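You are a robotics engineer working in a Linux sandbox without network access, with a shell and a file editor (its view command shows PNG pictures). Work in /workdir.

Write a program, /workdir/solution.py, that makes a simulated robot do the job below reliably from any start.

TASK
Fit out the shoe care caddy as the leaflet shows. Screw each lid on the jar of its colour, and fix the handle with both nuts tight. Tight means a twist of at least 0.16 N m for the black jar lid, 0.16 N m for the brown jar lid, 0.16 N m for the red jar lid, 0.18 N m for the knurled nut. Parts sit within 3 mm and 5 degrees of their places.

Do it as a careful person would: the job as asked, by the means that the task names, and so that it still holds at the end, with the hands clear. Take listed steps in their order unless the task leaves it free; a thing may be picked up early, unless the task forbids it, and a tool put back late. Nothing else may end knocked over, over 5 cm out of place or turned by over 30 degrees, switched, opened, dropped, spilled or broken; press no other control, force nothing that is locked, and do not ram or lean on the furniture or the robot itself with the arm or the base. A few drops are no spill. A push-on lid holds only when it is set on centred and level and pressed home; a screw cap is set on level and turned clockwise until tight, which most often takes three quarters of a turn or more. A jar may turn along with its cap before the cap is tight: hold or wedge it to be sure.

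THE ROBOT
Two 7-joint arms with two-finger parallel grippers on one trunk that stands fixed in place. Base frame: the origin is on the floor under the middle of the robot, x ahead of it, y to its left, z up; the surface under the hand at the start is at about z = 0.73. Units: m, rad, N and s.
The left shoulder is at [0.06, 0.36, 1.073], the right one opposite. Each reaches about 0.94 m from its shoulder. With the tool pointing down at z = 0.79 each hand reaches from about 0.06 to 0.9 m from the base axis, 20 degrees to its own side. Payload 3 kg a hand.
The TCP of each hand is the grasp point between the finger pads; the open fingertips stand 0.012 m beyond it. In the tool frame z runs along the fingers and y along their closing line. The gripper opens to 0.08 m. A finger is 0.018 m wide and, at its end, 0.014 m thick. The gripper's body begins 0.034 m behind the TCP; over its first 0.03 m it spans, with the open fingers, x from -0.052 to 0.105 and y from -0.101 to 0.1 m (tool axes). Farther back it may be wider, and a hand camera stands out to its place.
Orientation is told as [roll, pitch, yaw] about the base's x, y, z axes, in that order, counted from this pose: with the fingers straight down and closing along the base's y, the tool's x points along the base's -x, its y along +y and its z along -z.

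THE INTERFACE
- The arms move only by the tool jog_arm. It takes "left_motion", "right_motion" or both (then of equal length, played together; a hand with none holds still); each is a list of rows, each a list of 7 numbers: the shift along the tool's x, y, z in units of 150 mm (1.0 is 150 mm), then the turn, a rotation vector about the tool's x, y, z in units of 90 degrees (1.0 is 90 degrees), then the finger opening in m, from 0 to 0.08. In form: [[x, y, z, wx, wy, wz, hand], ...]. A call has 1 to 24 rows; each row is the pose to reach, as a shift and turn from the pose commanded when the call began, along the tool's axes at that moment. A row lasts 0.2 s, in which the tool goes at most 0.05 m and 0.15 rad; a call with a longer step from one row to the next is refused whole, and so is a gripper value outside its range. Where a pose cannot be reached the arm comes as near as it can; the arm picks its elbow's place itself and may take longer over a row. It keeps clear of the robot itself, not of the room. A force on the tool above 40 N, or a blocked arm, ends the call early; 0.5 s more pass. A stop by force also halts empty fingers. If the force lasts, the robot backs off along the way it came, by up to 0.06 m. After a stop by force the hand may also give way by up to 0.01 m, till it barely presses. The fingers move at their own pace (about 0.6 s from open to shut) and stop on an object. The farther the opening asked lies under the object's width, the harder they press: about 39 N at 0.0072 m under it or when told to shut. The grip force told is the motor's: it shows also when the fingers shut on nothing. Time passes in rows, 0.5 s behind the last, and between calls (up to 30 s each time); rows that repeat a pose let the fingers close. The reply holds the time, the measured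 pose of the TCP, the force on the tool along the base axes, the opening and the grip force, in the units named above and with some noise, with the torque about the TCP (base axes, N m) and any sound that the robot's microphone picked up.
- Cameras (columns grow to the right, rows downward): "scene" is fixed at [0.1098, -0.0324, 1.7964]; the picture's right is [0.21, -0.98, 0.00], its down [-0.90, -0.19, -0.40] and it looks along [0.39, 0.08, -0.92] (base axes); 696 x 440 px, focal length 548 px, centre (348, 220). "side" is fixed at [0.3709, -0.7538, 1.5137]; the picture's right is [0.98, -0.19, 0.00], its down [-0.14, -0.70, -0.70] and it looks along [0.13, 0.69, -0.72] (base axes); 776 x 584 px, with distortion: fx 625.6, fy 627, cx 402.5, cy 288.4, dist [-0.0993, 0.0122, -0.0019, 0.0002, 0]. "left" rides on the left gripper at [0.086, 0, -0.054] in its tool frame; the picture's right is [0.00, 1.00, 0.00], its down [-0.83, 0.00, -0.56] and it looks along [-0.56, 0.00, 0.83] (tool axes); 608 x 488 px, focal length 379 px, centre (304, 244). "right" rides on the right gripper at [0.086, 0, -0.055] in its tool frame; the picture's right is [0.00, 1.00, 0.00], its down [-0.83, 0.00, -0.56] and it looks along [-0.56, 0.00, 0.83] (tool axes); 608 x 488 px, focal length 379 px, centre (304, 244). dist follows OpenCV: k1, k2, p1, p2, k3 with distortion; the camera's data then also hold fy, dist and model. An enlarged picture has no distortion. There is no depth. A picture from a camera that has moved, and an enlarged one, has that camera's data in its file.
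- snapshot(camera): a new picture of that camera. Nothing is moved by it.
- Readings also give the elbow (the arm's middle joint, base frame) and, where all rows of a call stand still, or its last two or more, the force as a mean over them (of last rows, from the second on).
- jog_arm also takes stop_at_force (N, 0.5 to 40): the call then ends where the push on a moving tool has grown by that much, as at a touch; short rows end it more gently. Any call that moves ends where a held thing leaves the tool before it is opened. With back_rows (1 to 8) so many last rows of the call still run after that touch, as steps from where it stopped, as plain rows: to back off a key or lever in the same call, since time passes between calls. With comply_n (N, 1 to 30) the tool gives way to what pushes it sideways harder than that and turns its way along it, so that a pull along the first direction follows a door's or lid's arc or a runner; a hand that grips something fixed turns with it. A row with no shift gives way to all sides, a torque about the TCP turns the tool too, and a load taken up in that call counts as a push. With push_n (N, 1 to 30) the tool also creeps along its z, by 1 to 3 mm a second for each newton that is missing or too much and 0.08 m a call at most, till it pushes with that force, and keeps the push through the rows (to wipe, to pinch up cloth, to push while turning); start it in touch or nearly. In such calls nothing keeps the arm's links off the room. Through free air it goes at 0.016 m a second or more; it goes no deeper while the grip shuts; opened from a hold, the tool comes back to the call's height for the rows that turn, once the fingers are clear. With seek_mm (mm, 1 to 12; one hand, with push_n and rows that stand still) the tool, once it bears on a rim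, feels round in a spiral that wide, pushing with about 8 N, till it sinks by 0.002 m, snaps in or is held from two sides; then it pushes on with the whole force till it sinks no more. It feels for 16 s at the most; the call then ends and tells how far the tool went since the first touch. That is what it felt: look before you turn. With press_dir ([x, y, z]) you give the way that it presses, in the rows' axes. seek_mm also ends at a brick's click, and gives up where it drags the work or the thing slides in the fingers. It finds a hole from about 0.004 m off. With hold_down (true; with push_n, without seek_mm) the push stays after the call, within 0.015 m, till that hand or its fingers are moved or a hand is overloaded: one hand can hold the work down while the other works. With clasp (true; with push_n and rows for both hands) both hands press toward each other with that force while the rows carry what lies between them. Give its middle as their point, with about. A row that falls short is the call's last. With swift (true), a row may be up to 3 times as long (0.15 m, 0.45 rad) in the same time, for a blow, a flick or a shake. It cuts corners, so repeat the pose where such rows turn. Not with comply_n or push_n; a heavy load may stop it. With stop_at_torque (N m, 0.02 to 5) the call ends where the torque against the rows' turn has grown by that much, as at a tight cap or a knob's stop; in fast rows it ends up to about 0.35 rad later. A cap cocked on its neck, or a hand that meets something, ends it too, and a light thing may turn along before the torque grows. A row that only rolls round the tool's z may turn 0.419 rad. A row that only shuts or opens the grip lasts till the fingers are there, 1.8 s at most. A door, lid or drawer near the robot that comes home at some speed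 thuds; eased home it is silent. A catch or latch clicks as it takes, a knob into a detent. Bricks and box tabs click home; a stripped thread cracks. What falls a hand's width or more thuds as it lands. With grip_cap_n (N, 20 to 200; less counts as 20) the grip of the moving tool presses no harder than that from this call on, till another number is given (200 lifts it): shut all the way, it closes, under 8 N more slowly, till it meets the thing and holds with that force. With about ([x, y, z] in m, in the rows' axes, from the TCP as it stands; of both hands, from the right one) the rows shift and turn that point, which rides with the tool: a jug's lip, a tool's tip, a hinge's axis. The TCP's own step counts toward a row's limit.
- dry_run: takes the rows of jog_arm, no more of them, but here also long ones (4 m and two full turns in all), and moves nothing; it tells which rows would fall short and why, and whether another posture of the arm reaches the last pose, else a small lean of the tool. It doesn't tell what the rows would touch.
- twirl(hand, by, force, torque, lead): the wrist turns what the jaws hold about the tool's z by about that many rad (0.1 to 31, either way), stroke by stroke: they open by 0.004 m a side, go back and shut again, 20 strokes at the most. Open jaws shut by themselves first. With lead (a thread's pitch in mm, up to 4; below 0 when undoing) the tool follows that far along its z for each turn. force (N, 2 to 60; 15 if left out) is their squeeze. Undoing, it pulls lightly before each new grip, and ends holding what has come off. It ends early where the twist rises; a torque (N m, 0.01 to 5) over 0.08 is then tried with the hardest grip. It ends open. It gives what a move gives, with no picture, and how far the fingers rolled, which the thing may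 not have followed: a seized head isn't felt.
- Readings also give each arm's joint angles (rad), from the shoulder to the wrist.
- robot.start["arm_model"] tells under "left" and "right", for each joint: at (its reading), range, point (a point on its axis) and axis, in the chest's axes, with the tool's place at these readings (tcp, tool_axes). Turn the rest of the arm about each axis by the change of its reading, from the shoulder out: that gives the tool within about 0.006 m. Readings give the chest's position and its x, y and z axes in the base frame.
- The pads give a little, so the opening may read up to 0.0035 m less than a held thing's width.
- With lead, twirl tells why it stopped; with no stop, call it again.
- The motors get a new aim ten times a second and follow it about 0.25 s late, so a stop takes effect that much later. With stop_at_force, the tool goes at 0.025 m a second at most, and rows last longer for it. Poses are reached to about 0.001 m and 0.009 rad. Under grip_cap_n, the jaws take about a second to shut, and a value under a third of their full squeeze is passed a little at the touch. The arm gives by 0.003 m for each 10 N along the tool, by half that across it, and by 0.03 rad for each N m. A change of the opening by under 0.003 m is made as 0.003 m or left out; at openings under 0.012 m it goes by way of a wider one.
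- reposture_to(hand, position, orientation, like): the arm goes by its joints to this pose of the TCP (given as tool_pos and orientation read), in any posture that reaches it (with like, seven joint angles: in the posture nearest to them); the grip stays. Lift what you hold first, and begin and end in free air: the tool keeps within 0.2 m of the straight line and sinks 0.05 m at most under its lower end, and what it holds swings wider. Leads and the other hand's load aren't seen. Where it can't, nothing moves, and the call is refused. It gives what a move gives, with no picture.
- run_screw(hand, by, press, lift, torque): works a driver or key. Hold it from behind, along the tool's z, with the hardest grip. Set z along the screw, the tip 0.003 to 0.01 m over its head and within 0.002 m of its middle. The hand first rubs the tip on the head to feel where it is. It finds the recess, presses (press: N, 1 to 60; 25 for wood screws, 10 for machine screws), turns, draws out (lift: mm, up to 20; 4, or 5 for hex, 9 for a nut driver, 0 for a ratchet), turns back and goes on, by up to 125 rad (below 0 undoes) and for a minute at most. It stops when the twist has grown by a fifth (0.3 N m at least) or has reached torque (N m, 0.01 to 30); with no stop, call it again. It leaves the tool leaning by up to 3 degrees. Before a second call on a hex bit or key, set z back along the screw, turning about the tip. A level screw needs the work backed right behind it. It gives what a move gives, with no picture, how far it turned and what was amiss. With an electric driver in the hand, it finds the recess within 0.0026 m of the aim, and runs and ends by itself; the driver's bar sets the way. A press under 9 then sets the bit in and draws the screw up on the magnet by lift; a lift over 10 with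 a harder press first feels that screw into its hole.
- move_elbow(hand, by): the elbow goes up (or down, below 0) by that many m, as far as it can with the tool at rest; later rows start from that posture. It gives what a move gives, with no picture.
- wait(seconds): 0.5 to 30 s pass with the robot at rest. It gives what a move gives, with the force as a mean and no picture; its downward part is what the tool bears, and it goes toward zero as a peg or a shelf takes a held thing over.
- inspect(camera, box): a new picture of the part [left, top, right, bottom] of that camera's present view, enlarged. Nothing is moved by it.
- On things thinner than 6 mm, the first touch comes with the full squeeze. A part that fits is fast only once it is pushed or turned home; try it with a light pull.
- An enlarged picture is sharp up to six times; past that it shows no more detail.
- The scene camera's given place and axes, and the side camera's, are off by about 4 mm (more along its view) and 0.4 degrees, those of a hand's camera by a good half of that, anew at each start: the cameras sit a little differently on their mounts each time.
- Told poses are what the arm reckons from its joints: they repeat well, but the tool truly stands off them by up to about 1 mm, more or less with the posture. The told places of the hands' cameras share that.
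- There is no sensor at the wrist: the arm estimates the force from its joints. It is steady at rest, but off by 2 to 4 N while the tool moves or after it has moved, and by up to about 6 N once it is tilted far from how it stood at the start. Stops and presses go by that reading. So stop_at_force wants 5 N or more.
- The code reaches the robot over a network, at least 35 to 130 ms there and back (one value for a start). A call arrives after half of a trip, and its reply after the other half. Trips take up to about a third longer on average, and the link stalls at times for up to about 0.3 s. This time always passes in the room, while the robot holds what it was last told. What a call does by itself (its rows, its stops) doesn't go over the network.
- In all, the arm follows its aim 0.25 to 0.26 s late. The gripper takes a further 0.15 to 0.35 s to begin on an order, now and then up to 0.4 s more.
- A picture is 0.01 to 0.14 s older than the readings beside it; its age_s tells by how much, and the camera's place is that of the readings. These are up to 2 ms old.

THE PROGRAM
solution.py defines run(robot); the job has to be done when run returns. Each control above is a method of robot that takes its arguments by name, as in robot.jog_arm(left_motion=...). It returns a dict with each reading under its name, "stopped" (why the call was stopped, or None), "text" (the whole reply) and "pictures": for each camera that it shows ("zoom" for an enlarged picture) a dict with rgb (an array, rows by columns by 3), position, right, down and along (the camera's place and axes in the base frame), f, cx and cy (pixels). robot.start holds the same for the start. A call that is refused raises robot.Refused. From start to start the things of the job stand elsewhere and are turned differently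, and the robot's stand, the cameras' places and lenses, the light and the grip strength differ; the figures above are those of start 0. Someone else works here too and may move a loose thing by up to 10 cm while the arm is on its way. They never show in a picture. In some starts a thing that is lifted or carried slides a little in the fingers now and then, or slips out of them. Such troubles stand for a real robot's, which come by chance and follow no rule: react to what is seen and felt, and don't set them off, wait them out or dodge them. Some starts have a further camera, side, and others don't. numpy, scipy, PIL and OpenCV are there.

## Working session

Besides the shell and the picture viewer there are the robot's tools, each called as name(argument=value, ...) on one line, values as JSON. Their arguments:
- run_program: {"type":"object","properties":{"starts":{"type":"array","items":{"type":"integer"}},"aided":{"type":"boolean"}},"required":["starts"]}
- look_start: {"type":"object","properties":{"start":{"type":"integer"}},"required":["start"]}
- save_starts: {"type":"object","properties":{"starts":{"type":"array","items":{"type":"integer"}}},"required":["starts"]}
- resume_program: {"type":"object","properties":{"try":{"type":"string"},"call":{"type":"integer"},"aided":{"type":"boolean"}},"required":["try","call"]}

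Start 0 reads:
clock: 0.0
left_tool_pos: [0.5454, 0.357, 1.0805]
left_orientation: [0.0, 0.0, 0.0]
left_force: [0.0, 0.0, 0.0]
left_wrist_torque: [0.0, 0.0, 0.0]
left_opening: 0.0799
left_finger_force: 0.0
left_joint angles: [0.003, -0.192, 0.003, 2.262, 0.0, 1.072, 0.005]
left_elbow: [0.081, 0.36, 1.3987]
right_tool_pos: [0.674, -0.1327, 1.0059]
right_orientation: [0.0, 0.0, 0.0]
right_force: [0.0, 0.0, 0.0]
right_wrist_torque: [0.0, 0.0, 0.0]
right_opening: 0.0799
right_finger_force: 0.1
right_joint angles: [0.29, 0.38, 0.075, 1.721, -0.031, 1.042, 0.375]
right_elbow: [0.2441, -0.2991, 1.3359]
chest position: [-0.0, 0.0002, 1.0733]
chest axes: [[1.0, 0.0, 0.0], [0.0, 1.0, 0.0], [0.0, 0.0, 1.0]]
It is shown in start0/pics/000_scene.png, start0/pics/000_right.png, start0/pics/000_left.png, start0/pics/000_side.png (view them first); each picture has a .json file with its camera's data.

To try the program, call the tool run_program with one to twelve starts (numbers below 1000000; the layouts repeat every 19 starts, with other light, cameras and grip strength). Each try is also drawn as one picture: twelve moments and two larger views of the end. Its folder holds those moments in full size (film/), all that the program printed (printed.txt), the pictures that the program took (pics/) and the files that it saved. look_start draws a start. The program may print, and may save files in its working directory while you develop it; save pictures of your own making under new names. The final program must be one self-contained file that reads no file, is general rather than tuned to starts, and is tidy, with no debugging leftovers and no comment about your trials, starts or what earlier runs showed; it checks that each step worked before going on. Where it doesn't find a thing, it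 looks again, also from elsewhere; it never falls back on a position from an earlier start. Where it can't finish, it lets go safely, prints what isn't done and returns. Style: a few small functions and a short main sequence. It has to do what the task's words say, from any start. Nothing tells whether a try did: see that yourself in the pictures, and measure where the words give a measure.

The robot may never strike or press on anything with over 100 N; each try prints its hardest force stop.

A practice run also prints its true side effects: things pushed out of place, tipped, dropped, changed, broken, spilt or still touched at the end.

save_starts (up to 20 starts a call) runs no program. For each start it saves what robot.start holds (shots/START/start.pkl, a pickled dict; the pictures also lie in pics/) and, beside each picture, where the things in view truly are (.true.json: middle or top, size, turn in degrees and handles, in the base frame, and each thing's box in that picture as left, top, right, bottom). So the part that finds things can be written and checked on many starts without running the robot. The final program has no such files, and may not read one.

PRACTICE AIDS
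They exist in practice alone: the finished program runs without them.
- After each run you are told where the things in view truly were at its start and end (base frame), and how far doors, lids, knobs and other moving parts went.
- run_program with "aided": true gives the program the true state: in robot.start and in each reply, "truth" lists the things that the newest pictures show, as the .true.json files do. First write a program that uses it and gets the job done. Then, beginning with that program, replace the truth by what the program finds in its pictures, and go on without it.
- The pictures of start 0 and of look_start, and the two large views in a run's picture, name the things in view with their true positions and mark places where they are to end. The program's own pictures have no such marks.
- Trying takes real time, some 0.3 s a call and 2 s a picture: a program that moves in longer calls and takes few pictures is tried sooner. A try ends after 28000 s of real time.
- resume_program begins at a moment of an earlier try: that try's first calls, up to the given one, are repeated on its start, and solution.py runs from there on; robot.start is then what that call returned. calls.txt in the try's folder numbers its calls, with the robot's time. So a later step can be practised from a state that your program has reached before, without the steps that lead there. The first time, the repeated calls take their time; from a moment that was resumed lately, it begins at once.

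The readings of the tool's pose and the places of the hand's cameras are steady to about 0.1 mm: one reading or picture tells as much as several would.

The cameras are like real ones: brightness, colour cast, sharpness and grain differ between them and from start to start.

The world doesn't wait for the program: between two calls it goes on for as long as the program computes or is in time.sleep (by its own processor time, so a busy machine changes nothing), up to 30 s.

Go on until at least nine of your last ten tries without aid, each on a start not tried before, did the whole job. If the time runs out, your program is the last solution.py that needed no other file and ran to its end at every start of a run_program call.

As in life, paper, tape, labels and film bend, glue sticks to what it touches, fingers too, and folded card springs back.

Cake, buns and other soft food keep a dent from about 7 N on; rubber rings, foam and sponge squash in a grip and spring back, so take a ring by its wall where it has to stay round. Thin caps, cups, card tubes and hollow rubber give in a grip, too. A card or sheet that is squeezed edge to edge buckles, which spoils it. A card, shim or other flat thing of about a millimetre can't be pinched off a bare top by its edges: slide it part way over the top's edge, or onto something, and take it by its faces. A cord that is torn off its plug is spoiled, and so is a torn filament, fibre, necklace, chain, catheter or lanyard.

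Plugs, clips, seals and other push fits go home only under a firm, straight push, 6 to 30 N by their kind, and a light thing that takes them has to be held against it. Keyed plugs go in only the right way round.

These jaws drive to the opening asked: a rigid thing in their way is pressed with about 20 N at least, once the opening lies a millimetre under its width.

```bash
cd /workdir; ls -laR . | head -50; cat start0/pics/*.json; nproc; free -g; python3 -V
```

```text
.:
total 16
drwxr-xr-x  4 agent agent 4096 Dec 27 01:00 .
drwxr-xr-x 22 root  root  4096 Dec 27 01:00 ..
drwxr-xr-x  2 agent agent 4096 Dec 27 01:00 pics
drwxr-xr-x  3 agent agent 4096 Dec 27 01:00 start0

./pics:
total 8
drwxr-xr-x 2 agent agent 4096 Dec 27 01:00 .
drwxr-xr-x 4 agent agent 4096 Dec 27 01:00 ..

./start0:
total 12
drwxr-xr-x 3 agent agent 4096 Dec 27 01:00 .
drwxr-xr-x 4 agent agent 4096 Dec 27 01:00 ..
drwxr-xr-x 2 agent agent 4096 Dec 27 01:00 pics

./start0/pics:
total 1820
drwxr-xr-x 2 agent agent   4096 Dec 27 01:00 .
drwxr-xr-x 3 agent agent   4096 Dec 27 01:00 ..
-rw-r--r-- 1 agent agent    197 Jan  1  1970 000_left.json
-rw-r--r-- 1 agent agent 324615 Jan  1  1970 000_left.png
-rw-r--r-- 1 agent agent    194 Jan  1  1970 000_right.json
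-rw-r--r-- 1 agent agent 421060 Jan  1  1970 000_right.png
-rw-r--r-- 1 agent agent    199 Jan  1  1970 000_scene.json
-rw-r--r-- 1 agent agent 480139 Jan  1  1970 000_scene.png
-rw-r--r-- 1 agent agent    277 Jan  1  1970 000_side.json
-rw-r--r-- 1 agent agent 602758 Jan  1  1970 000_side.png
{"position": [0.4606, 0.3572, 1.1358], "right": [-0.0009, 1.0, -0.0006], "down": [0.8266, 0.0011, 0.5628], "along": [0.5628, -0.0001, -0.8266], "f": 379.3, "cx": 304.0, "cy": 244.0, "age_s": 0.039}{"position": [0.5889, -0.1327, 1.0606], "right": [-0.0008, 1.0, -0.0006], "down": [0.8266, 0.001, 0.5629], "along": [0.5629, -0.0, -0.8266], "f": 379.3, "cx": 304.0, "cy": 244.0, "age_s": 0.015}{"position": [0.1098, -0.0324, 1.7964], "right": [0.2079, -0.9781, 0.0], "down": [-0.8957, -0.1904, -0.4017], "along": [0.3929, 0.0835, -0.9158], "f": 548.5, "cx": 348.0, "cy": 220.0, "age_s": 0.051}{"position": [0.3709, -0.7538, 1.5137], "right": [0.9818, -0.1901, 0.0], "down": [-0.136, -0.7024, -0.6986], "along": [0.1328, 0.6859, -0.7155], "f": 625.6, "cx": 402.5, "cy": 288.4, "fy": 627.0, "dist": [-0.0993, 0.0122, -0.0019, 0.0002, 0], "model": "radial", "age_s": 0.088}2
               total        used        free      shared  buff/cache   available
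Mem:               3           0           3           0           0           3
Swap:              0           0           0
Python 3.13.15
```

View /workdir/start0/pics/000_scene.png

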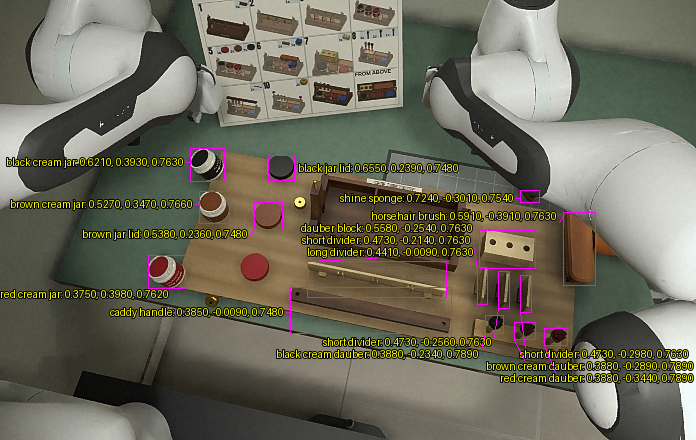

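View /workdir/start0/pics/000_right.png

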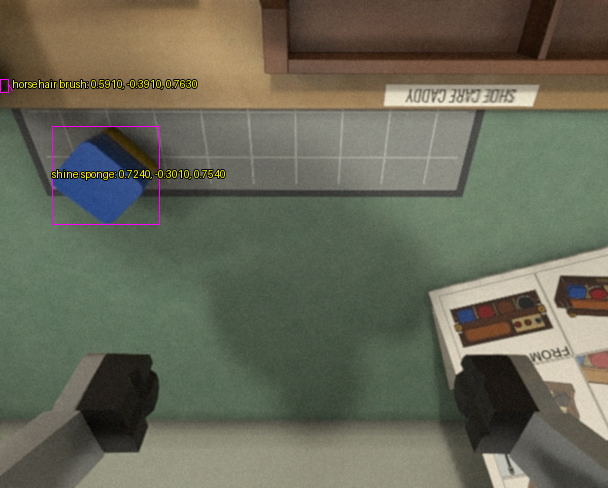

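View /workdir/start0/pics/000_left.png

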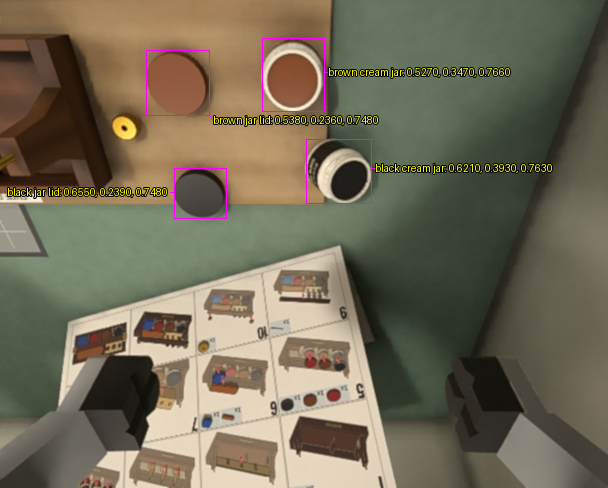

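View /workdir/start0/pics/000_side.png

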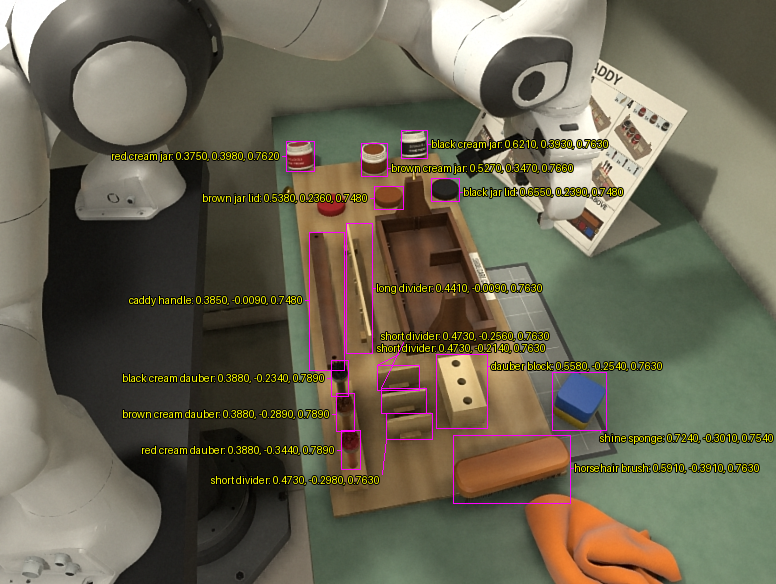

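save_starts(starts=[0,1,2,3,4,5,6,7,8,9,10,11,12,13,14,15,16,17,18])

```text
shots/0: start.pkl, pics/000_scene.true.json, pics/000_right.true.json, pics/000_left.true.json, pics/000_side.true.json
shots/1: start.pkl, pics/000_scene.true.json, pics/000_right.true.json, pics/000_left.true.json, pics/000_side.true.json
shots/2: start.pkl, pics/000_scene.true.json, pics/000_right.true.json, pics/000_left.true.json, pics/000_side.true.json
shots/3: start.pkl, pics/000_scene.true.json, pics/000_right.true.json, pics/000_left.true.json, pics/000_side.true.json
shots/4: start.pkl, pics/000_scene.true.json, pics/000_right.true.json, pics/000_left.true.json, pics/000_side.true.json
shots/5: start.pkl, pics/000_scene.true.json, pics/000_right.true.json, pics/000_left.true.json, pics/000_side.true.json
shots/6: start.pkl, pics/000_scene.true.json, pics/000_right.true.json, pics/000_left.true.json, pics/000_side.true.json
shots/7: start.pkl, pics/000_scene.true.json, pics/000_right.true.json, pics/000_left.true.json, pics/000_side.true.json
shots/8: start.pkl, pics/000_scene.true.json, pics/000_right.true.json, pics/000_left.true.json, pics/000_side.true.json
shots/9: start.pkl, pics/000_scene.true.json, pics/000_right.true.json, pics/000_left.true.json, pics/000_side.true.json
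shots/10: start.pkl, pics/000_scene.true.json, pics/000_right.true.json, pics/000_left.true.json, pics/000_side.true.json
shots/11: start.pkl, pics/000_scene.true.json, pics/000_right.true.json, pics/000_left.true.json, pics/000_side.true.json
shots/12: start.pkl, pics/000_scene.true.json, pics/000_right.true.json, pics/000_left.true.json, pics/000_side.true.json
shots/13: start.pkl, pics/000_scene.true.json, pics/000_right.true.json, pics/000_left.true.json, pics/000_side.true.json
shots/14: start.pkl, pics/000_scene.true.json, pics/000_right.true.json, pics/000_left.true.json, pics/000_side.true.json
shots/15: start.pkl, pics/000_scene.true.json, pics/000_right.true.json, pics/000_left.true.json, pics/000_side.true.json
shots/16: start.pkl, pics/000_scene.true.json, pics/000_right.true.json, pics/000_left.true.json, pics/000_side.true.json
shots/17: start.pkl, pics/000_scene.true.json, pics/000_right.true.json, pics/000_left.true.json, pics/000_side.true.json
shots/18: start.pkl, pics/000_scene.true.json, pics/000_right.true.json, pics/000_left.true.json, pics/000_side.true.json
```

```bash
cd /workdir; ls -R shots | head -40; cat shots/0/pics/*scene.true.json; python3 -c "
import pickle
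d=pickle.load(open('shots/0/start.pkl','rb'))
for k,v in d.items():
    if k=='pictures':
        for c,p in v.items(): print(c,{a:(b if a!='rgb' else b.shape) for a,b in p.items()})
    else: print(k,v)
"; pip list 2>/dev/null
```

```text
shots:
0
1
10
11
12
13
14
15
16
17
18
2
3
4
5
6
7
8
9

shots/0:
pics
start.pkl

shots/0/pics:
000_left.json
000_left.png
000_left.true.json
000_right.json
000_right.png
000_right.true.json
000_scene.json
000_scene.png
000_scene.true.json
000_side.json
000_side.png
000_side.true.json

shots/1:
{"time_s": 0.0, "things": [{"name": "long divider", "centre": [0.441, -0.009, 0.763], "size": [0.27, 0.009, 0.044], "yaw": -90.0, "tilt": 0, "foot_top_z": [0.741, 0.785], "box": [307, 261, 446, 297]}, {"name": "short divider", "centre": [0.473, -0.214, 0.763], "size": [0.005, 0.063, 0.044], "yaw": -90.0, "tilt": 0, "foot_top_z": [0.741, 0.785], "box": [477, 267, 487, 304]}, {"name": "short divider", "centre": [0.473, -0.256, 0.763], "size": [0.005, 0.063, 0.044], "yaw": -90.0, "tilt": 0, "foot_top_z": [0.741, 0.785], "box": [498, 271, 509, 308]}, {"name": "short divider", "centre": [0.473, -0.298, 0.763], "size": [0.005, 0.063, 0.044], "yaw": -90.0, "tilt": 0, "foot_top_z": [0.741, 0.785], "box": [520, 275, 531, 312]}, {"name": "black cream jar", "centre": [0.621, 0.393, 0.763], "size": [0.055, 0.055, 0.05], "yaw": 10.0, "tilt": 24, "foot_top_z": [0.727, 0.798], "box": [190, 148, 224, 181]}, {"name": "black cream dauber", "centre": [0.388, -0.234, 0.789], "size": [0.023, 0.023, 0.096], "yaw": -90.0, "tilt": 0, "foot_top_z": [0.741, 0.837], "box": [485, 315, 503, 333]}, {"name": "brown cream jar", "centre": [0.527, 0.347, 0.766], "size": [0.055, 0.055, 0.05], "yaw": -124.0, "tilt": 0, "foot_top_z": [0.741, 0.79], "box": [199, 191, 229, 223]}, {"name":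 "brown cream dauber", "centre": [0.388, -0.289, 0.789], "size": [0.023, 0.023, 0.096], "yaw": -90.0, "tilt": 0, "foot_top_z": [0.741, 0.837], "box": [514, 322, 535, 339]}, {"name": "red cream jar", "centre": [0.375, 0.398, 0.762], "size": [0.055, 0.055, 0.05], "yaw": -29.0, "tilt": 19, "foot_top_z": [0.726, 0.797], "box": [148, 255, 185, 288]}, {"name": "red cream dauber", "centre": [0.388, -0.344, 0.789], "size": [0.023, 0.023, 0.096], "yaw": -90.0, "tilt": 0, "foot_top_z": [0.741, 0.837], "box": [544, 328, 567, 345]}, {"name": "dauber block", "centre": [0.558, -0.254, 0.763], "size": [0.094, 0.048, 0.044], "yaw": -90.0, "tilt": 0, "foot_top_z": [0.741, 0.785], "box": [479, 230, 535, 268]}, {"name": "shine sponge", "centre": [0.724, -0.301, 0.754], "size": [0.056, 0.056, 0.048], "yaw": 131.0, "tilt": 0, "foot_top_z": [0.73, 0.778], "box": [520, 190, 539, 202]}, {"name": "horsehair brush", "centre": [0.591, -0.391, 0.763], "size": [0.156, 0.048, 0.045], "yaw": -175.0, "tilt": 0, "foot_top_z": [0.741, 0.786], "box": [563, 212, 595, 285]}, {"name": "caddy handle", "centre": [0.385, -0.009, 0.748], "size": [0.311, 0.026, 0.014], "yaw": -90.0, "tilt": 0, "foot_top_z": [0.741, 0.755], "box": [290, 287, 451, 333]}, {"name": "black jar lid", "centre": [0.655, 0.239, 0.748], "size": [0.056, 0.056, 0.014], "yaw": -113.0, "tilt": 0, "foot_top_z": [0.741, 0.755], "box": [268, 155, 294, 180]}, {"name": "brown jar lid", "centre": [0.538, 0.236, 0.748], "size": [0.056, 0.056, 0.014], "yaw": -90.0, "tilt": 0, "foot_top_z": [0.741, 0.755], "box": [254, 202, 282, 229]}]}stopped None
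text clock: 0.0
left_tool_pos: [0.5454, 0.357, 1.0805]
left_orientation: [0.0, 0.0, 0.0]
left_force: [0.0, 0.0, 0.0]
left_wrist_torque: [0.0, 0.0, 0.0]
left_opening: 0.0799
left_finger_force: 0.0
left_joint angles: [0.003, -0.192, 0.003, 2.262, 0.0, 1.072, 0.005]
left_elbow: [0.081, 0.36, 1.3987]
right_tool_pos: [0.674, -0.1327, 1.0059]
right_orientation: [0.0, 0.0, 0.0]
right_force: [0.0, 0.0, 0.0]
right_wrist_torque: [0.0, 0.0, 0.0]
right_opening: 0.0799
right_finger_force: 0.1
right_joint angles: [0.29, 0.38, 0.075, 1.721, -0.031, 1.042, 0.375]
right_elbow: [0.2441, -0.2991, 1.3359]
chest position: [-0.0, 0.0002, 1.0733]
chest axes: [[1.0, 0.0, 0.0], [0.0, 1.0, 0.0], [0.0, 0.0, 1.0]]
clock 0.0
left_tool_pos [0.5454, 0.357, 1.0805]
left_orientation [0.0, 0.0, 0.0]
left_force [0.0, 0.0, 0.0]
left_wrist_torque [0.0, 0.0, 0.0]
left_opening 0.0799
left_finger_force 0.0
left_joint angles [0.003, -0.192, 0.003, 2.262, 0.0, 1.072, 0.005]
left_elbow [0.081, 0.36, 1.3987]
right_tool_pos [0.674, -0.1327, 1.0059]
right_orientation [0.0, 0.0, 0.0]
right_force [0.0, 0.0, 0.0]
right_wrist_torque [0.0, 0.0, 0.0]
right_opening 0.0799
right_finger_force 0.1
right_joint angles [0.29, 0.38, 0.075, 1.721, -0.031, 1.042, 0.375]
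right_elbow [0.2441, -0.2991, 1.3359]
chest position [-0.0, 0.0002, 1.0733]
chest axes [[1.0, 0.0, 0.0], [0.0, 1.0, 0.0], [0.0, 0.0, 1.0]]
scene {'position': array([ 0.1098, -0.0324,  1.7964]), 'right': array([ 0.2079, -0.9781,  0.    ]), 'down': array([-0.8957, -0.1904, -0.4017]), 'along': array([ 0.3929,  0.0835, -0.9158]), 'f': 548.5, 'cx': 348.0, 'cy': 220.0, 'age_s': 0.051, 'rgb': (440, 696, 3)}
right {'position': array([ 0.5889, -0.1327,  1.0606]), 'right': array([-8.e-04,  1.e+00, -6.e-04]), 'down': array([0.8266, 0.001 , 0.5629]), 'along': array([ 0.5629, -0.    , -0.8266]), 'f': 379.3, 'cx': 304.0, 'cy': 244.0, 'age_s': 0.015, 'rgb': (488, 608, 3)}
left {'position': array([0.4606, 0.3572, 1.1358]), 'right': array([-9.e-04,  1.e+00, -6.e-04]), 'down': array([0.8266, 0.0011, 0.5628]), 'along': array([ 5.628e-01, -1.000e-04, -8.266e-01]), 'f': 379.3, 'cx': 304.0, 'cy': 244.0, 'age_s': 0.039, 'rgb': (488, 608, 3)}
side {'position': array([ 0.3709, -0.7538,  1.5137]), 'right': array([ 0.9818, -0.1901,  0.    ]), 'down': array([-0.136 , -0.7024, -0.6986]), 'along': array([ 0.1328,  0.6859, -0.7155]), 'f': 625.6, 'cx': 402.5, 'cy': 288.4, 'fy': 627.0, 'dist': array([-0.0993,  0.0122, -0.0019,  0.0002,  0.    ]), 'model': 'radial', 'age_s': 0.088, 'rgb': (584, 776, 3)}
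arm_model {'left': {'at': [0.00279, -0.19181, 0.00332, 2.26177, 0.00087, 1.07181, 0.00559], 'range': [[-2.86234, 2.86234], [-1.72788, 1.72788], [-2.86234, 2.86234], [0.10472, 3.03687], [-2.86234, 2.86234], [-0.57596, 3.12414], [-3.64774, 2.07694]], 'point': [[0.06, 0.36, 0.0], [0.06, 0.36, 0.0], [-0.0003, 0.3602, 0.3102], [0.0807, 0.3597, 0.3259], [0.4574, 0.3575, 0.2146], [0.4574, 0.3575, 0.2146], [0.5454, 0.357, 0.1076]], 'axis': [[0.0, 0.0, -1.0], [0.0028, 1.0, 0.0], [0.1907, -0.0005, -0.9817], [0.006, 1.0, 0.0006], [-0.878, 0.005, 0.4786], [0.0056, 1.0, -0.0001], [0.0001, 0.0001, 1.0]], 'slides': [False, False, False, False, False, False, False], 'tcp': [0.5453, 0.3569, 0.0076], 'tool_axes': [[-1.0, 0.0, 0.0001], [0.0, 1.0, -0.0001], [-0.0001, -0.0001, -1.0]]}, 'right': {'at': [0.2892, 0.38083, 0.07453, 1.72089, -0.03229, 1.04109, 0.37472], 'range': [[-2.86234, 2.86234], [-1.72788, 1.72788], [-2.86234, 2.86234], [0.10472, 3.03687], [-2.86234, 2.86234], [-0.57596, 3.12414], [-3.64774, 2.07694]], 'point': [[0.06, -0.36, 0.0], [0.06, -0.36, 0.0], [0.1726, -0.3265, 0.2934], [0.244, -0.2988, 0.2628], [0.5922, -0.1648, 0.1399], [0.5922, -0.1648, 0.1399], [0.674, -0.1326, 0.0329]], 'axis': [[0.0, 0.0, 1.0], [-0.2852, 0.9585, 0.0], [0.3562, 0.106, 0.9284], [-0.3506, 0.9361, 0.0277], [0.8031, 0.3157, -0.5053], [-0.366, 0.9306, -0.0002], [0.0, -0.0002, -1.0]], 'slides': [False, False, False, False, False, False, False], 'tcp': [0.674, -0.1326, -0.0671], 'tool_axes': [[-1.0, 0.0001, 0.0], [0.0001, 1.0, -0.0002], [0.0, -0.0002, -1.0]]}}
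```

```bash
cd /workdir; python3 -c "
import json,glob
for s in range(19):
    T={}
    for c in ['scene','side','left','right']:
        d=json.load(open(f'shots/{s}/pics/000_{c}.true.json'))
        for t in d['things']:
            T[(t['name'],tuple(t['centre']))]=t
        ex=[k for k in d if k not in('things','time_s')]
        if ex: print(ex)
    print('---',s)
    for k,t in sorted(T.items()):
        print('  ',t['name'],t['centre'],t['size'],t['yaw'],t['tilt'],t['foot_top_z'],{a:b for a,b in t.items() if a not in ('name','centre','size','yaw','tilt','foot_top_z','box')})
" > truth_all.txt; head -130 truth_all.txt
python3 -c "
from PIL import Image
import numpy as np
for k,(a,b) in enumerate([(0,6),(6,12),(12,19)]):
    W=Image.new('RGB',(696*2,440*((b-a+1)//2)))
    for i,s in enumerate(range(a,b)):
        W.paste(Image.open(f'shots/{s}/pics/000_scene.png'),(696*(i%2),440*(i//2)))
    W.save(f'pics/sheet{k}.png')
"
```

```text
--- 0
   black cream dauber [0.388, -0.234, 0.789] [0.023, 0.023, 0.096] -90.0 0 [0.741, 0.837] {}
   black cream jar [0.621, 0.393, 0.763] [0.055, 0.055, 0.05] 10.0 24 [0.727, 0.798] {}
   black jar lid [0.655, 0.239, 0.748] [0.056, 0.056, 0.014] -113.0 0 [0.741, 0.755] {}
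   brown cream dauber [0.388, -0.289, 0.789] [0.023, 0.023, 0.096] -90.0 0 [0.741, 0.837] {}
   brown cream jar [0.527, 0.347, 0.766] [0.055, 0.055, 0.05] -124.0 0 [0.741, 0.79] {}
   brown jar lid [0.538, 0.236, 0.748] [0.056, 0.056, 0.014] -90.0 0 [0.741, 0.755] {}
   caddy handle [0.385, -0.009, 0.748] [0.311, 0.026, 0.014] -90.0 0 [0.741, 0.755] {}
   dauber block [0.558, -0.254, 0.763] [0.094, 0.048, 0.044] -90.0 0 [0.741, 0.785] {}
   horsehair brush [0.591, -0.391, 0.763] [0.156, 0.048, 0.045] -175.0 0 [0.741, 0.786] {}
   long divider [0.441, -0.009, 0.763] [0.27, 0.009, 0.044] -90.0 0 [0.741, 0.785] {}
   red cream dauber [0.388, -0.344, 0.789] [0.023, 0.023, 0.096] -90.0 0 [0.741, 0.837] {}
   red cream jar [0.375, 0.398, 0.762] [0.055, 0.055, 0.05] -29.0 19 [0.726, 0.797] {}
   shine sponge [0.724, -0.301, 0.754] [0.056, 0.056, 0.048] 131.0 0 [0.73, 0.778] {}
   short divider [0.473, -0.298, 0.763] [0.005, 0.063, 0.044] -90.0 0 [0.741, 0.785] {}
   short divider [0.473, -0.256, 0.763] [0.005, 0.063, 0.044] -90.0 0 [0.741, 0.785] {}
   short divider [0.473, -0.214, 0.763] [0.005, 0.063, 0.044] -90.0 0 [0.741, 0.785] {}
--- 1
   black cream dauber [0.388, -0.284, 0.789] [0.023, 0.023, 0.096] -90.0 0 [0.741, 0.837] {}
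   black cream jar [0.63, 0.348, 0.761] [0.055, 0.055, 0.05] -96.0 18 [0.728, 0.794] {}
   black jar lid [0.667, 0.205, 0.748] [0.056, 0.056, 0.014] -173.0 0 [0.741, 0.755] {}
   brown cream dauber [0.388, -0.339, 0.789] [0.023, 0.023, 0.096] -90.0 0 [0.741, 0.837] {}
   brown cream jar [0.538, 0.286, 0.766] [0.055, 0.055, 0.05] -90.0 0 [0.741, 0.79] {}
   brown jar lid [0.528, 0.159, 0.748] [0.056, 0.056, 0.014] -105.0 0 [0.741, 0.755] {}
   caddy handle [0.385, -0.059, 0.748] [0.311, 0.026, 0.014] -90.0 0 [0.741, 0.755] {}
   dauber block [0.558, -0.304, 0.763] [0.094, 0.048, 0.044] -90.0 0 [0.741, 0.785] {}
   horsehair brush [0.573, -0.411, 0.763] [0.156, 0.048, 0.045] 0.0 0 [0.741, 0.786] {}
   long divider [0.441, -0.059, 0.763] [0.27, 0.009, 0.044] -90.0 0 [0.741, 0.785] {}
   red cream dauber [0.388, -0.394, 0.789] [0.023, 0.023, 0.096] -90.0 0 [0.741, 0.837] {}
   red cream jar [0.436, 0.271, 0.766] [0.055, 0.055, 0.05] -80.0 0 [0.741, 0.79] {}
   shine sponge [0.701, -0.067, 0.76] [0.056, 0.056, 0.048] 63.0 18 [0.729, 0.792] {}
   short divider [0.473, -0.348, 0.763] [0.005, 0.063, 0.044] -90.0 0 [0.741, 0.785] {}
   short divider [0.473, -0.306, 0.763] [0.005, 0.063, 0.044] -90.0 0 [0.741, 0.785] {}
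   short divider [0.473, -0.264, 0.763] [0.005, 0.063, 0.044] -90.0 0 [0.741, 0.785] {}
--- 2
   black cream dauber [0.338, -0.184, 0.789] [0.023, 0.023, 0.096] -90.0 0 [0.741, 0.837] {}
   black cream jar [0.649, 0.39, 0.76] [0.055, 0.055, 0.05] -2.0 14 [0.729, 0.791] {}
   black jar lid [0.626, 0.274, 0.747] [0.056, 0.056, 0.014] -95.0 23 [0.729, 0.765] {}
   brown cream dauber [0.338, -0.239, 0.789] [0.023, 0.023, 0.096] -90.0 0 [0.741, 0.837] {}
   brown cream jar [0.476, 0.407, 0.766] [0.055, 0.055, 0.05] -166.0 0 [0.741, 0.79] {}
   brown jar lid [0.515, 0.263, 0.748] [0.056, 0.056, 0.014] -172.0 0 [0.741, 0.755] {}
   caddy handle [0.335, 0.041, 0.748] [0.311, 0.026, 0.014] -90.0 0 [0.741, 0.755] {}
   dauber block [0.592, -0.16, 0.763] [0.094, 0.048, 0.044] -170.0 0 [0.741, 0.785] {}
   horsehair brush [0.573, -0.299, 0.763] [0.156, 0.048, 0.045] 127.0 0 [0.741, 0.786] {}
   long divider [0.391, 0.041, 0.763] [0.27, 0.009, 0.044] -90.0 0 [0.741, 0.785] {}
   red cream dauber [0.338, -0.294, 0.789] [0.023, 0.023, 0.096] -90.0 0 [0.741, 0.837] {}
   red cream jar [0.379, 0.365, 0.766] [0.055, 0.055, 0.05] -4.0 0 [0.741, 0.79] {}
   shine sponge [0.677, -0.058, 0.754] [0.056, 0.056, 0.048] 63.0 0 [0.73, 0.778] {}
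   short divider [0.423, -0.248, 0.763] [0.005, 0.063, 0.044] -90.0 0 [0.741, 0.785] {}
   short divider [0.423, -0.206, 0.763] [0.005, 0.063, 0.044] -90.0 0 [0.741, 0.785] {}
   short divider [0.423, -0.164, 0.763] [0.005, 0.063, 0.044] -90.0 0 [0.741, 0.785] {}
--- 3
   black cream dauber [0.338, -0.334, 0.789] [0.023, 0.023, 0.096] -90.0 0 [0.741, 0.837] {}
   black cream jar [0.619, 0.297, 0.762] [0.055, 0.055, 0.05] -5.0 19 [0.729, 0.795] {}
   black jar lid [0.631, 0.173, 0.746] [0.056, 0.056, 0.014] 179.0 19 [0.73, 0.762] {}
   brown cream dauber [0.338, -0.389, 0.789] [0.023, 0.023, 0.096] -90.0 0 [0.741, 0.837] {}
   brown cream jar [0.466, 0.296, 0.762] [0.055, 0.055, 0.05] -117.0 20 [0.726, 0.798] {}
   brown jar lid [0.488, 0.136, 0.748] [0.056, 0.056, 0.014] -90.0 0 [0.741, 0.755] {}
   caddy handle [0.314, -0.122, 0.748] [0.311, 0.026, 0.014] -88.0 0 [0.741, 0.755] {}
   dauber block [0.513, -0.423, 0.763] [0.094, 0.048, 0.044] 85.0 0 [0.741, 0.785] {}
   horsehair brush [0.689, -0.166, 0.757] [0.156, 0.048, 0.045] -42.0 19 [0.728, 0.786] {}
   long divider [0.391, -0.109, 0.763] [0.27, 0.009, 0.044] -90.0 0 [0.741, 0.785] {}
   red cream dauber [0.338, -0.444, 0.789] [0.023, 0.023, 0.096] -90.0 0 [0.741, 0.837] {}
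   red cream jar [0.29, 0.268, 0.762] [0.055, 0.055, 0.05] -12.0 22 [0.727, 0.797] {}
   shine sponge [0.674, -0.277, 0.754] [0.056, 0.056, 0.048] 90.0 0 [0.73, 0.778] {}
   short divider [0.423, -0.398, 0.763] [0.005, 0.063, 0.044] -90.0 0 [0.741, 0.785] {}
   short divider [0.423, -0.356, 0.763] [0.005, 0.063, 0.044] -90.0 0 [0.741, 0.785] {}
   short divider [0.423, -0.314, 0.763] [0.005, 0.063, 0.044] -90.0 0 [0.741, 0.785] {}
--- 4
   black cream dauber [0.388, -0.134, 0.789] [0.023, 0.023, 0.096] -90.0 0 [0.741, 0.837] {}
   black cream jar [0.698, 0.459, 0.76] [0.055, 0.055, 0.05] 4.0 14 [0.729, 0.792] {}
   black jar lid [0.651, 0.324, 0.748] [0.056, 0.056, 0.014] -172.0 0 [0.741, 0.755] {}
   brown cream dauber [0.388, -0.189, 0.789] [0.023, 0.023, 0.096] -90.0 0 [0.741, 0.837] {}
   brown cream jar [0.525, 0.469, 0.766] [0.055, 0.055, 0.05] -107.0 0 [0.741, 0.79] {}
   brown jar lid [0.542, 0.294, 0.748] [0.056, 0.056, 0.014] -13.0 0 [0.741, 0.755] {}
   caddy handle [0.385, 0.091, 0.748] [0.311, 0.026, 0.014] -90.0 0 [0.741, 0.755] {}
   dauber block [0.558, -0.154, 0.763] [0.094, 0.048, 0.044] -90.0 0 [0.741, 0.785] {}
   horsehair brush [0.692, -0.261, 0.761] [0.156, 0.048, 0.045] 15.0 7 [0.729, 0.794] {}
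   long divider [0.441, 0.091, 0.763] [0.27, 0.009, 0.044] -90.0 0 [0.741, 0.785] {}
   red cream dauber [0.388, -0.244, 0.789] [0.023, 0.023, 0.096] -90.0 0 [0.741, 0.837] {}
   red cream jar [0.358, 0.403, 0.766] [0.055, 0.055, 0.05] -88.0 0 [0.741, 0.79] {}
   shine sponge [0.715, 0.049, 0.754] [0.056, 0.056, 0.048] 52.0 0 [0.73, 0.778] {}
   short divider [0.473, -0.198, 0.763] [0.005, 0.063, 0.044] -90.0 0 [0.741, 0.785] {}
   short divider [0.473, -0.156, 0.763] [0.005, 0.063, 0.044] -90.0 0 [0.741, 0.785] {}
   short divider [0.473, -0.114, 0.763] [0.005, 0.063, 0.044] -90.0 0 [0.741, 0.785] {}
--- 5
   black cream dauber [0.338, -0.184, 0.789] [0.023, 0.023, 0.096] -90.0 0 [0.741, 0.837] {}
   black cream jar [0.64, 0.364, 0.761] [0.055, 0.055, 0.05] 17.0 18 [0.727, 0.796] {}
   black jar lid [0.614, 0.27, 0.748] [0.056, 0.056, 0.014] -169.0 0 [0.741, 0.755] {}
   brown cream dauber [0.338, -0.239, 0.789] [0.023, 0.023, 0.096] -90.0 0 [0.741, 0.837] {}
   brown cream jar [0.53, 0.4, 0.766] [0.055, 0.055, 0.05] -108.0 0 [0.741, 0.79] {}
   brown jar lid [0.488, 0.286, 0.748] [0.056, 0.056, 0.014] -90.0 0 [0.741, 0.755] {}
   caddy handle [0.335, 0.041, 0.748] [0.311, 0.026, 0.014] -90.0 0 [0.741, 0.755] {}
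   dauber block [0.616, -0.314, 0.763] [0.094, 0.048, 0.044] 173.0 0 [0.741, 0.785] {}
   horsehair brush [0.445, -0.321, 0.763] [0.156, 0.048, 0.045] 172.0 0 [0.741, 0.786] {}
   long divider [0.391, 0.041, 0.763] [0.27, 0.009, 0.044] -90.0 0 [0.741, 0.785] {}
   red cream dauber [0.338, -0.294, 0.789] [0.023, 0.023, 0.096] -90.0 0 [0.741, 0.837] {}
   red cream jar [0.398, 0.386, 0.766] [0.055, 0.055, 0.05] -90.0 0 [0.741, 0.79] {}
   shine sponge [0.64, -0.228, 0.762] [0.056, 0.056, 0.048] 136.0 14 [0.729, 0.794] {}
   short divider [0.423, -0.248, 0.763] [0.005, 0.063, 0.044] -90.0 0 [0.741, 0.785] {}
   short divider [0.423, -0.206, 0.763] [0.005, 0.063, 0.044] -90.0 0 [0.741, 0.785] {}
   short divider [0.423, -0.164, 0.763] [0.005, 0.063, 0.044] -90.0 0 [0.741, 0.785] {}
--- 6
   black cream dauber [0.388, -0.184, 0.789] [0.023, 0.023, 0.096] -90.0 0 [0.741, 0.837] {}
   black cream jar [0.64, 0.371, 0.766] [0.055, 0.055, 0.05] 178.0 0 [0.741, 0.79] {}
   black jar lid [0.689, 0.216, 0.744] [0.056, 0.056, 0.014] -103.0 15 [0.728, 0.759] {}
   brown cream dauber [0.388, -0.239, 0.789] [0.023, 0.023, 0.096] -90.0 0 [0.741, 0.837] {}
   brown cream jar [0.549, 0.429, 0.766] [0.055, 0.055, 0.05] 11.0 0 [0.741, 0.791] {}
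   brown jar lid [0.53, 0.278, 0.748] [0.056, 0.056, 0.014] -122.0 0 [0.741, 0.755] {}
   caddy handle [0.385, 0.041, 0.748] [0.311, 0.026, 0.014] -90.0 0 [0.741, 0.755] {}
   dauber block [0.624, -0.219, 0.763] [0.094, 0.048, 0.044] 153.0 0 [0.741, 0.785] {}
   horsehair brush [0.573, -0.311, 0.763] [0.156, 0.048, 0.045] 0.0 0 [0.741, 0.786] {}
   long divider [0.441, 0.041, 0.763] [0.27, 0.009, 0.044] -90.0 0 [0.741, 0.785] {}
   red cream dauber [0.388, -0.294, 0.789] [0.023, 0.023, 0.096] -90.0 0 [0.741, 0.837] {}
   red cream jar [0.462, 0.371, 0.766] [0.055, 0.055, 0.05] 77.0 0 [0.741, 0.79] {}
   shine sponge [0.712, 0.059, 0.754] [0.056, 0.056, 0.048] -148.0 0 [0.73, 0.778] {}
   short divider [0.473, -0.248, 0.763] [0.005, 0.063, 0.044] -90.0 0 [0.741, 0.785] {}
   short divider [0.473, -0.206, 0.763] [0.005, 0.063, 0.044] -90.0 0 [0.741, 0.785] {}
   short divider [0.473, -0.164, 0.763] [0.005, 0.063, 0.044] -90.0 0 [0.741, 0.785] {}
--- 7
   black cream dauber [0.288, -0.334, 0.789] [0.023, 0.023, 0.096] -90.0 0 [0.741, 0.837] {}
   black cream jar [0.532, 0.195, 0.766] [0.055, 0.055, 0.05] -90.0 0 [0.741, 0.79] {}
   black jar lid [0.592, 0.095, 0.743] [0.056, 0.056, 0.014] 112.0 14 [0.728, 0.759] {}
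   brown cream dauber [0.288, -0.389, 0.789] [0.023, 0.023, 0.096] -90.0 0 [0.741, 0.837] {}
   brown cream jar [0.438, 0.236, 0.766] [0.055, 0.055, 0.05] -90.0 0 [0.741, 0.79] {}
   brown jar lid [0.448, 0.113, 0.748] [0.056, 0.056, 0.014] 75.0 0 [0.741, 0.755] {}
   caddy handle [0.285, -0.109, 0.748] [0.311, 0.026, 0.014] -90.0 0 [0.741, 0.755] {}
   dauber block [0.639, -0.243, 0.752] [0.094, 0.048, 0.044] 90.0 0 [0.73, 0.774] {}
   horsehair brush [0.473, -0.461, 0.763] [0.156, 0.048, 0.045] 0.0 0 [0.741, 0.786] {}
   long divider [0.341, -0.109, 0.763] [0.27, 0.009, 0.044] -90.0 0 [0.741, 0.785] {}
```

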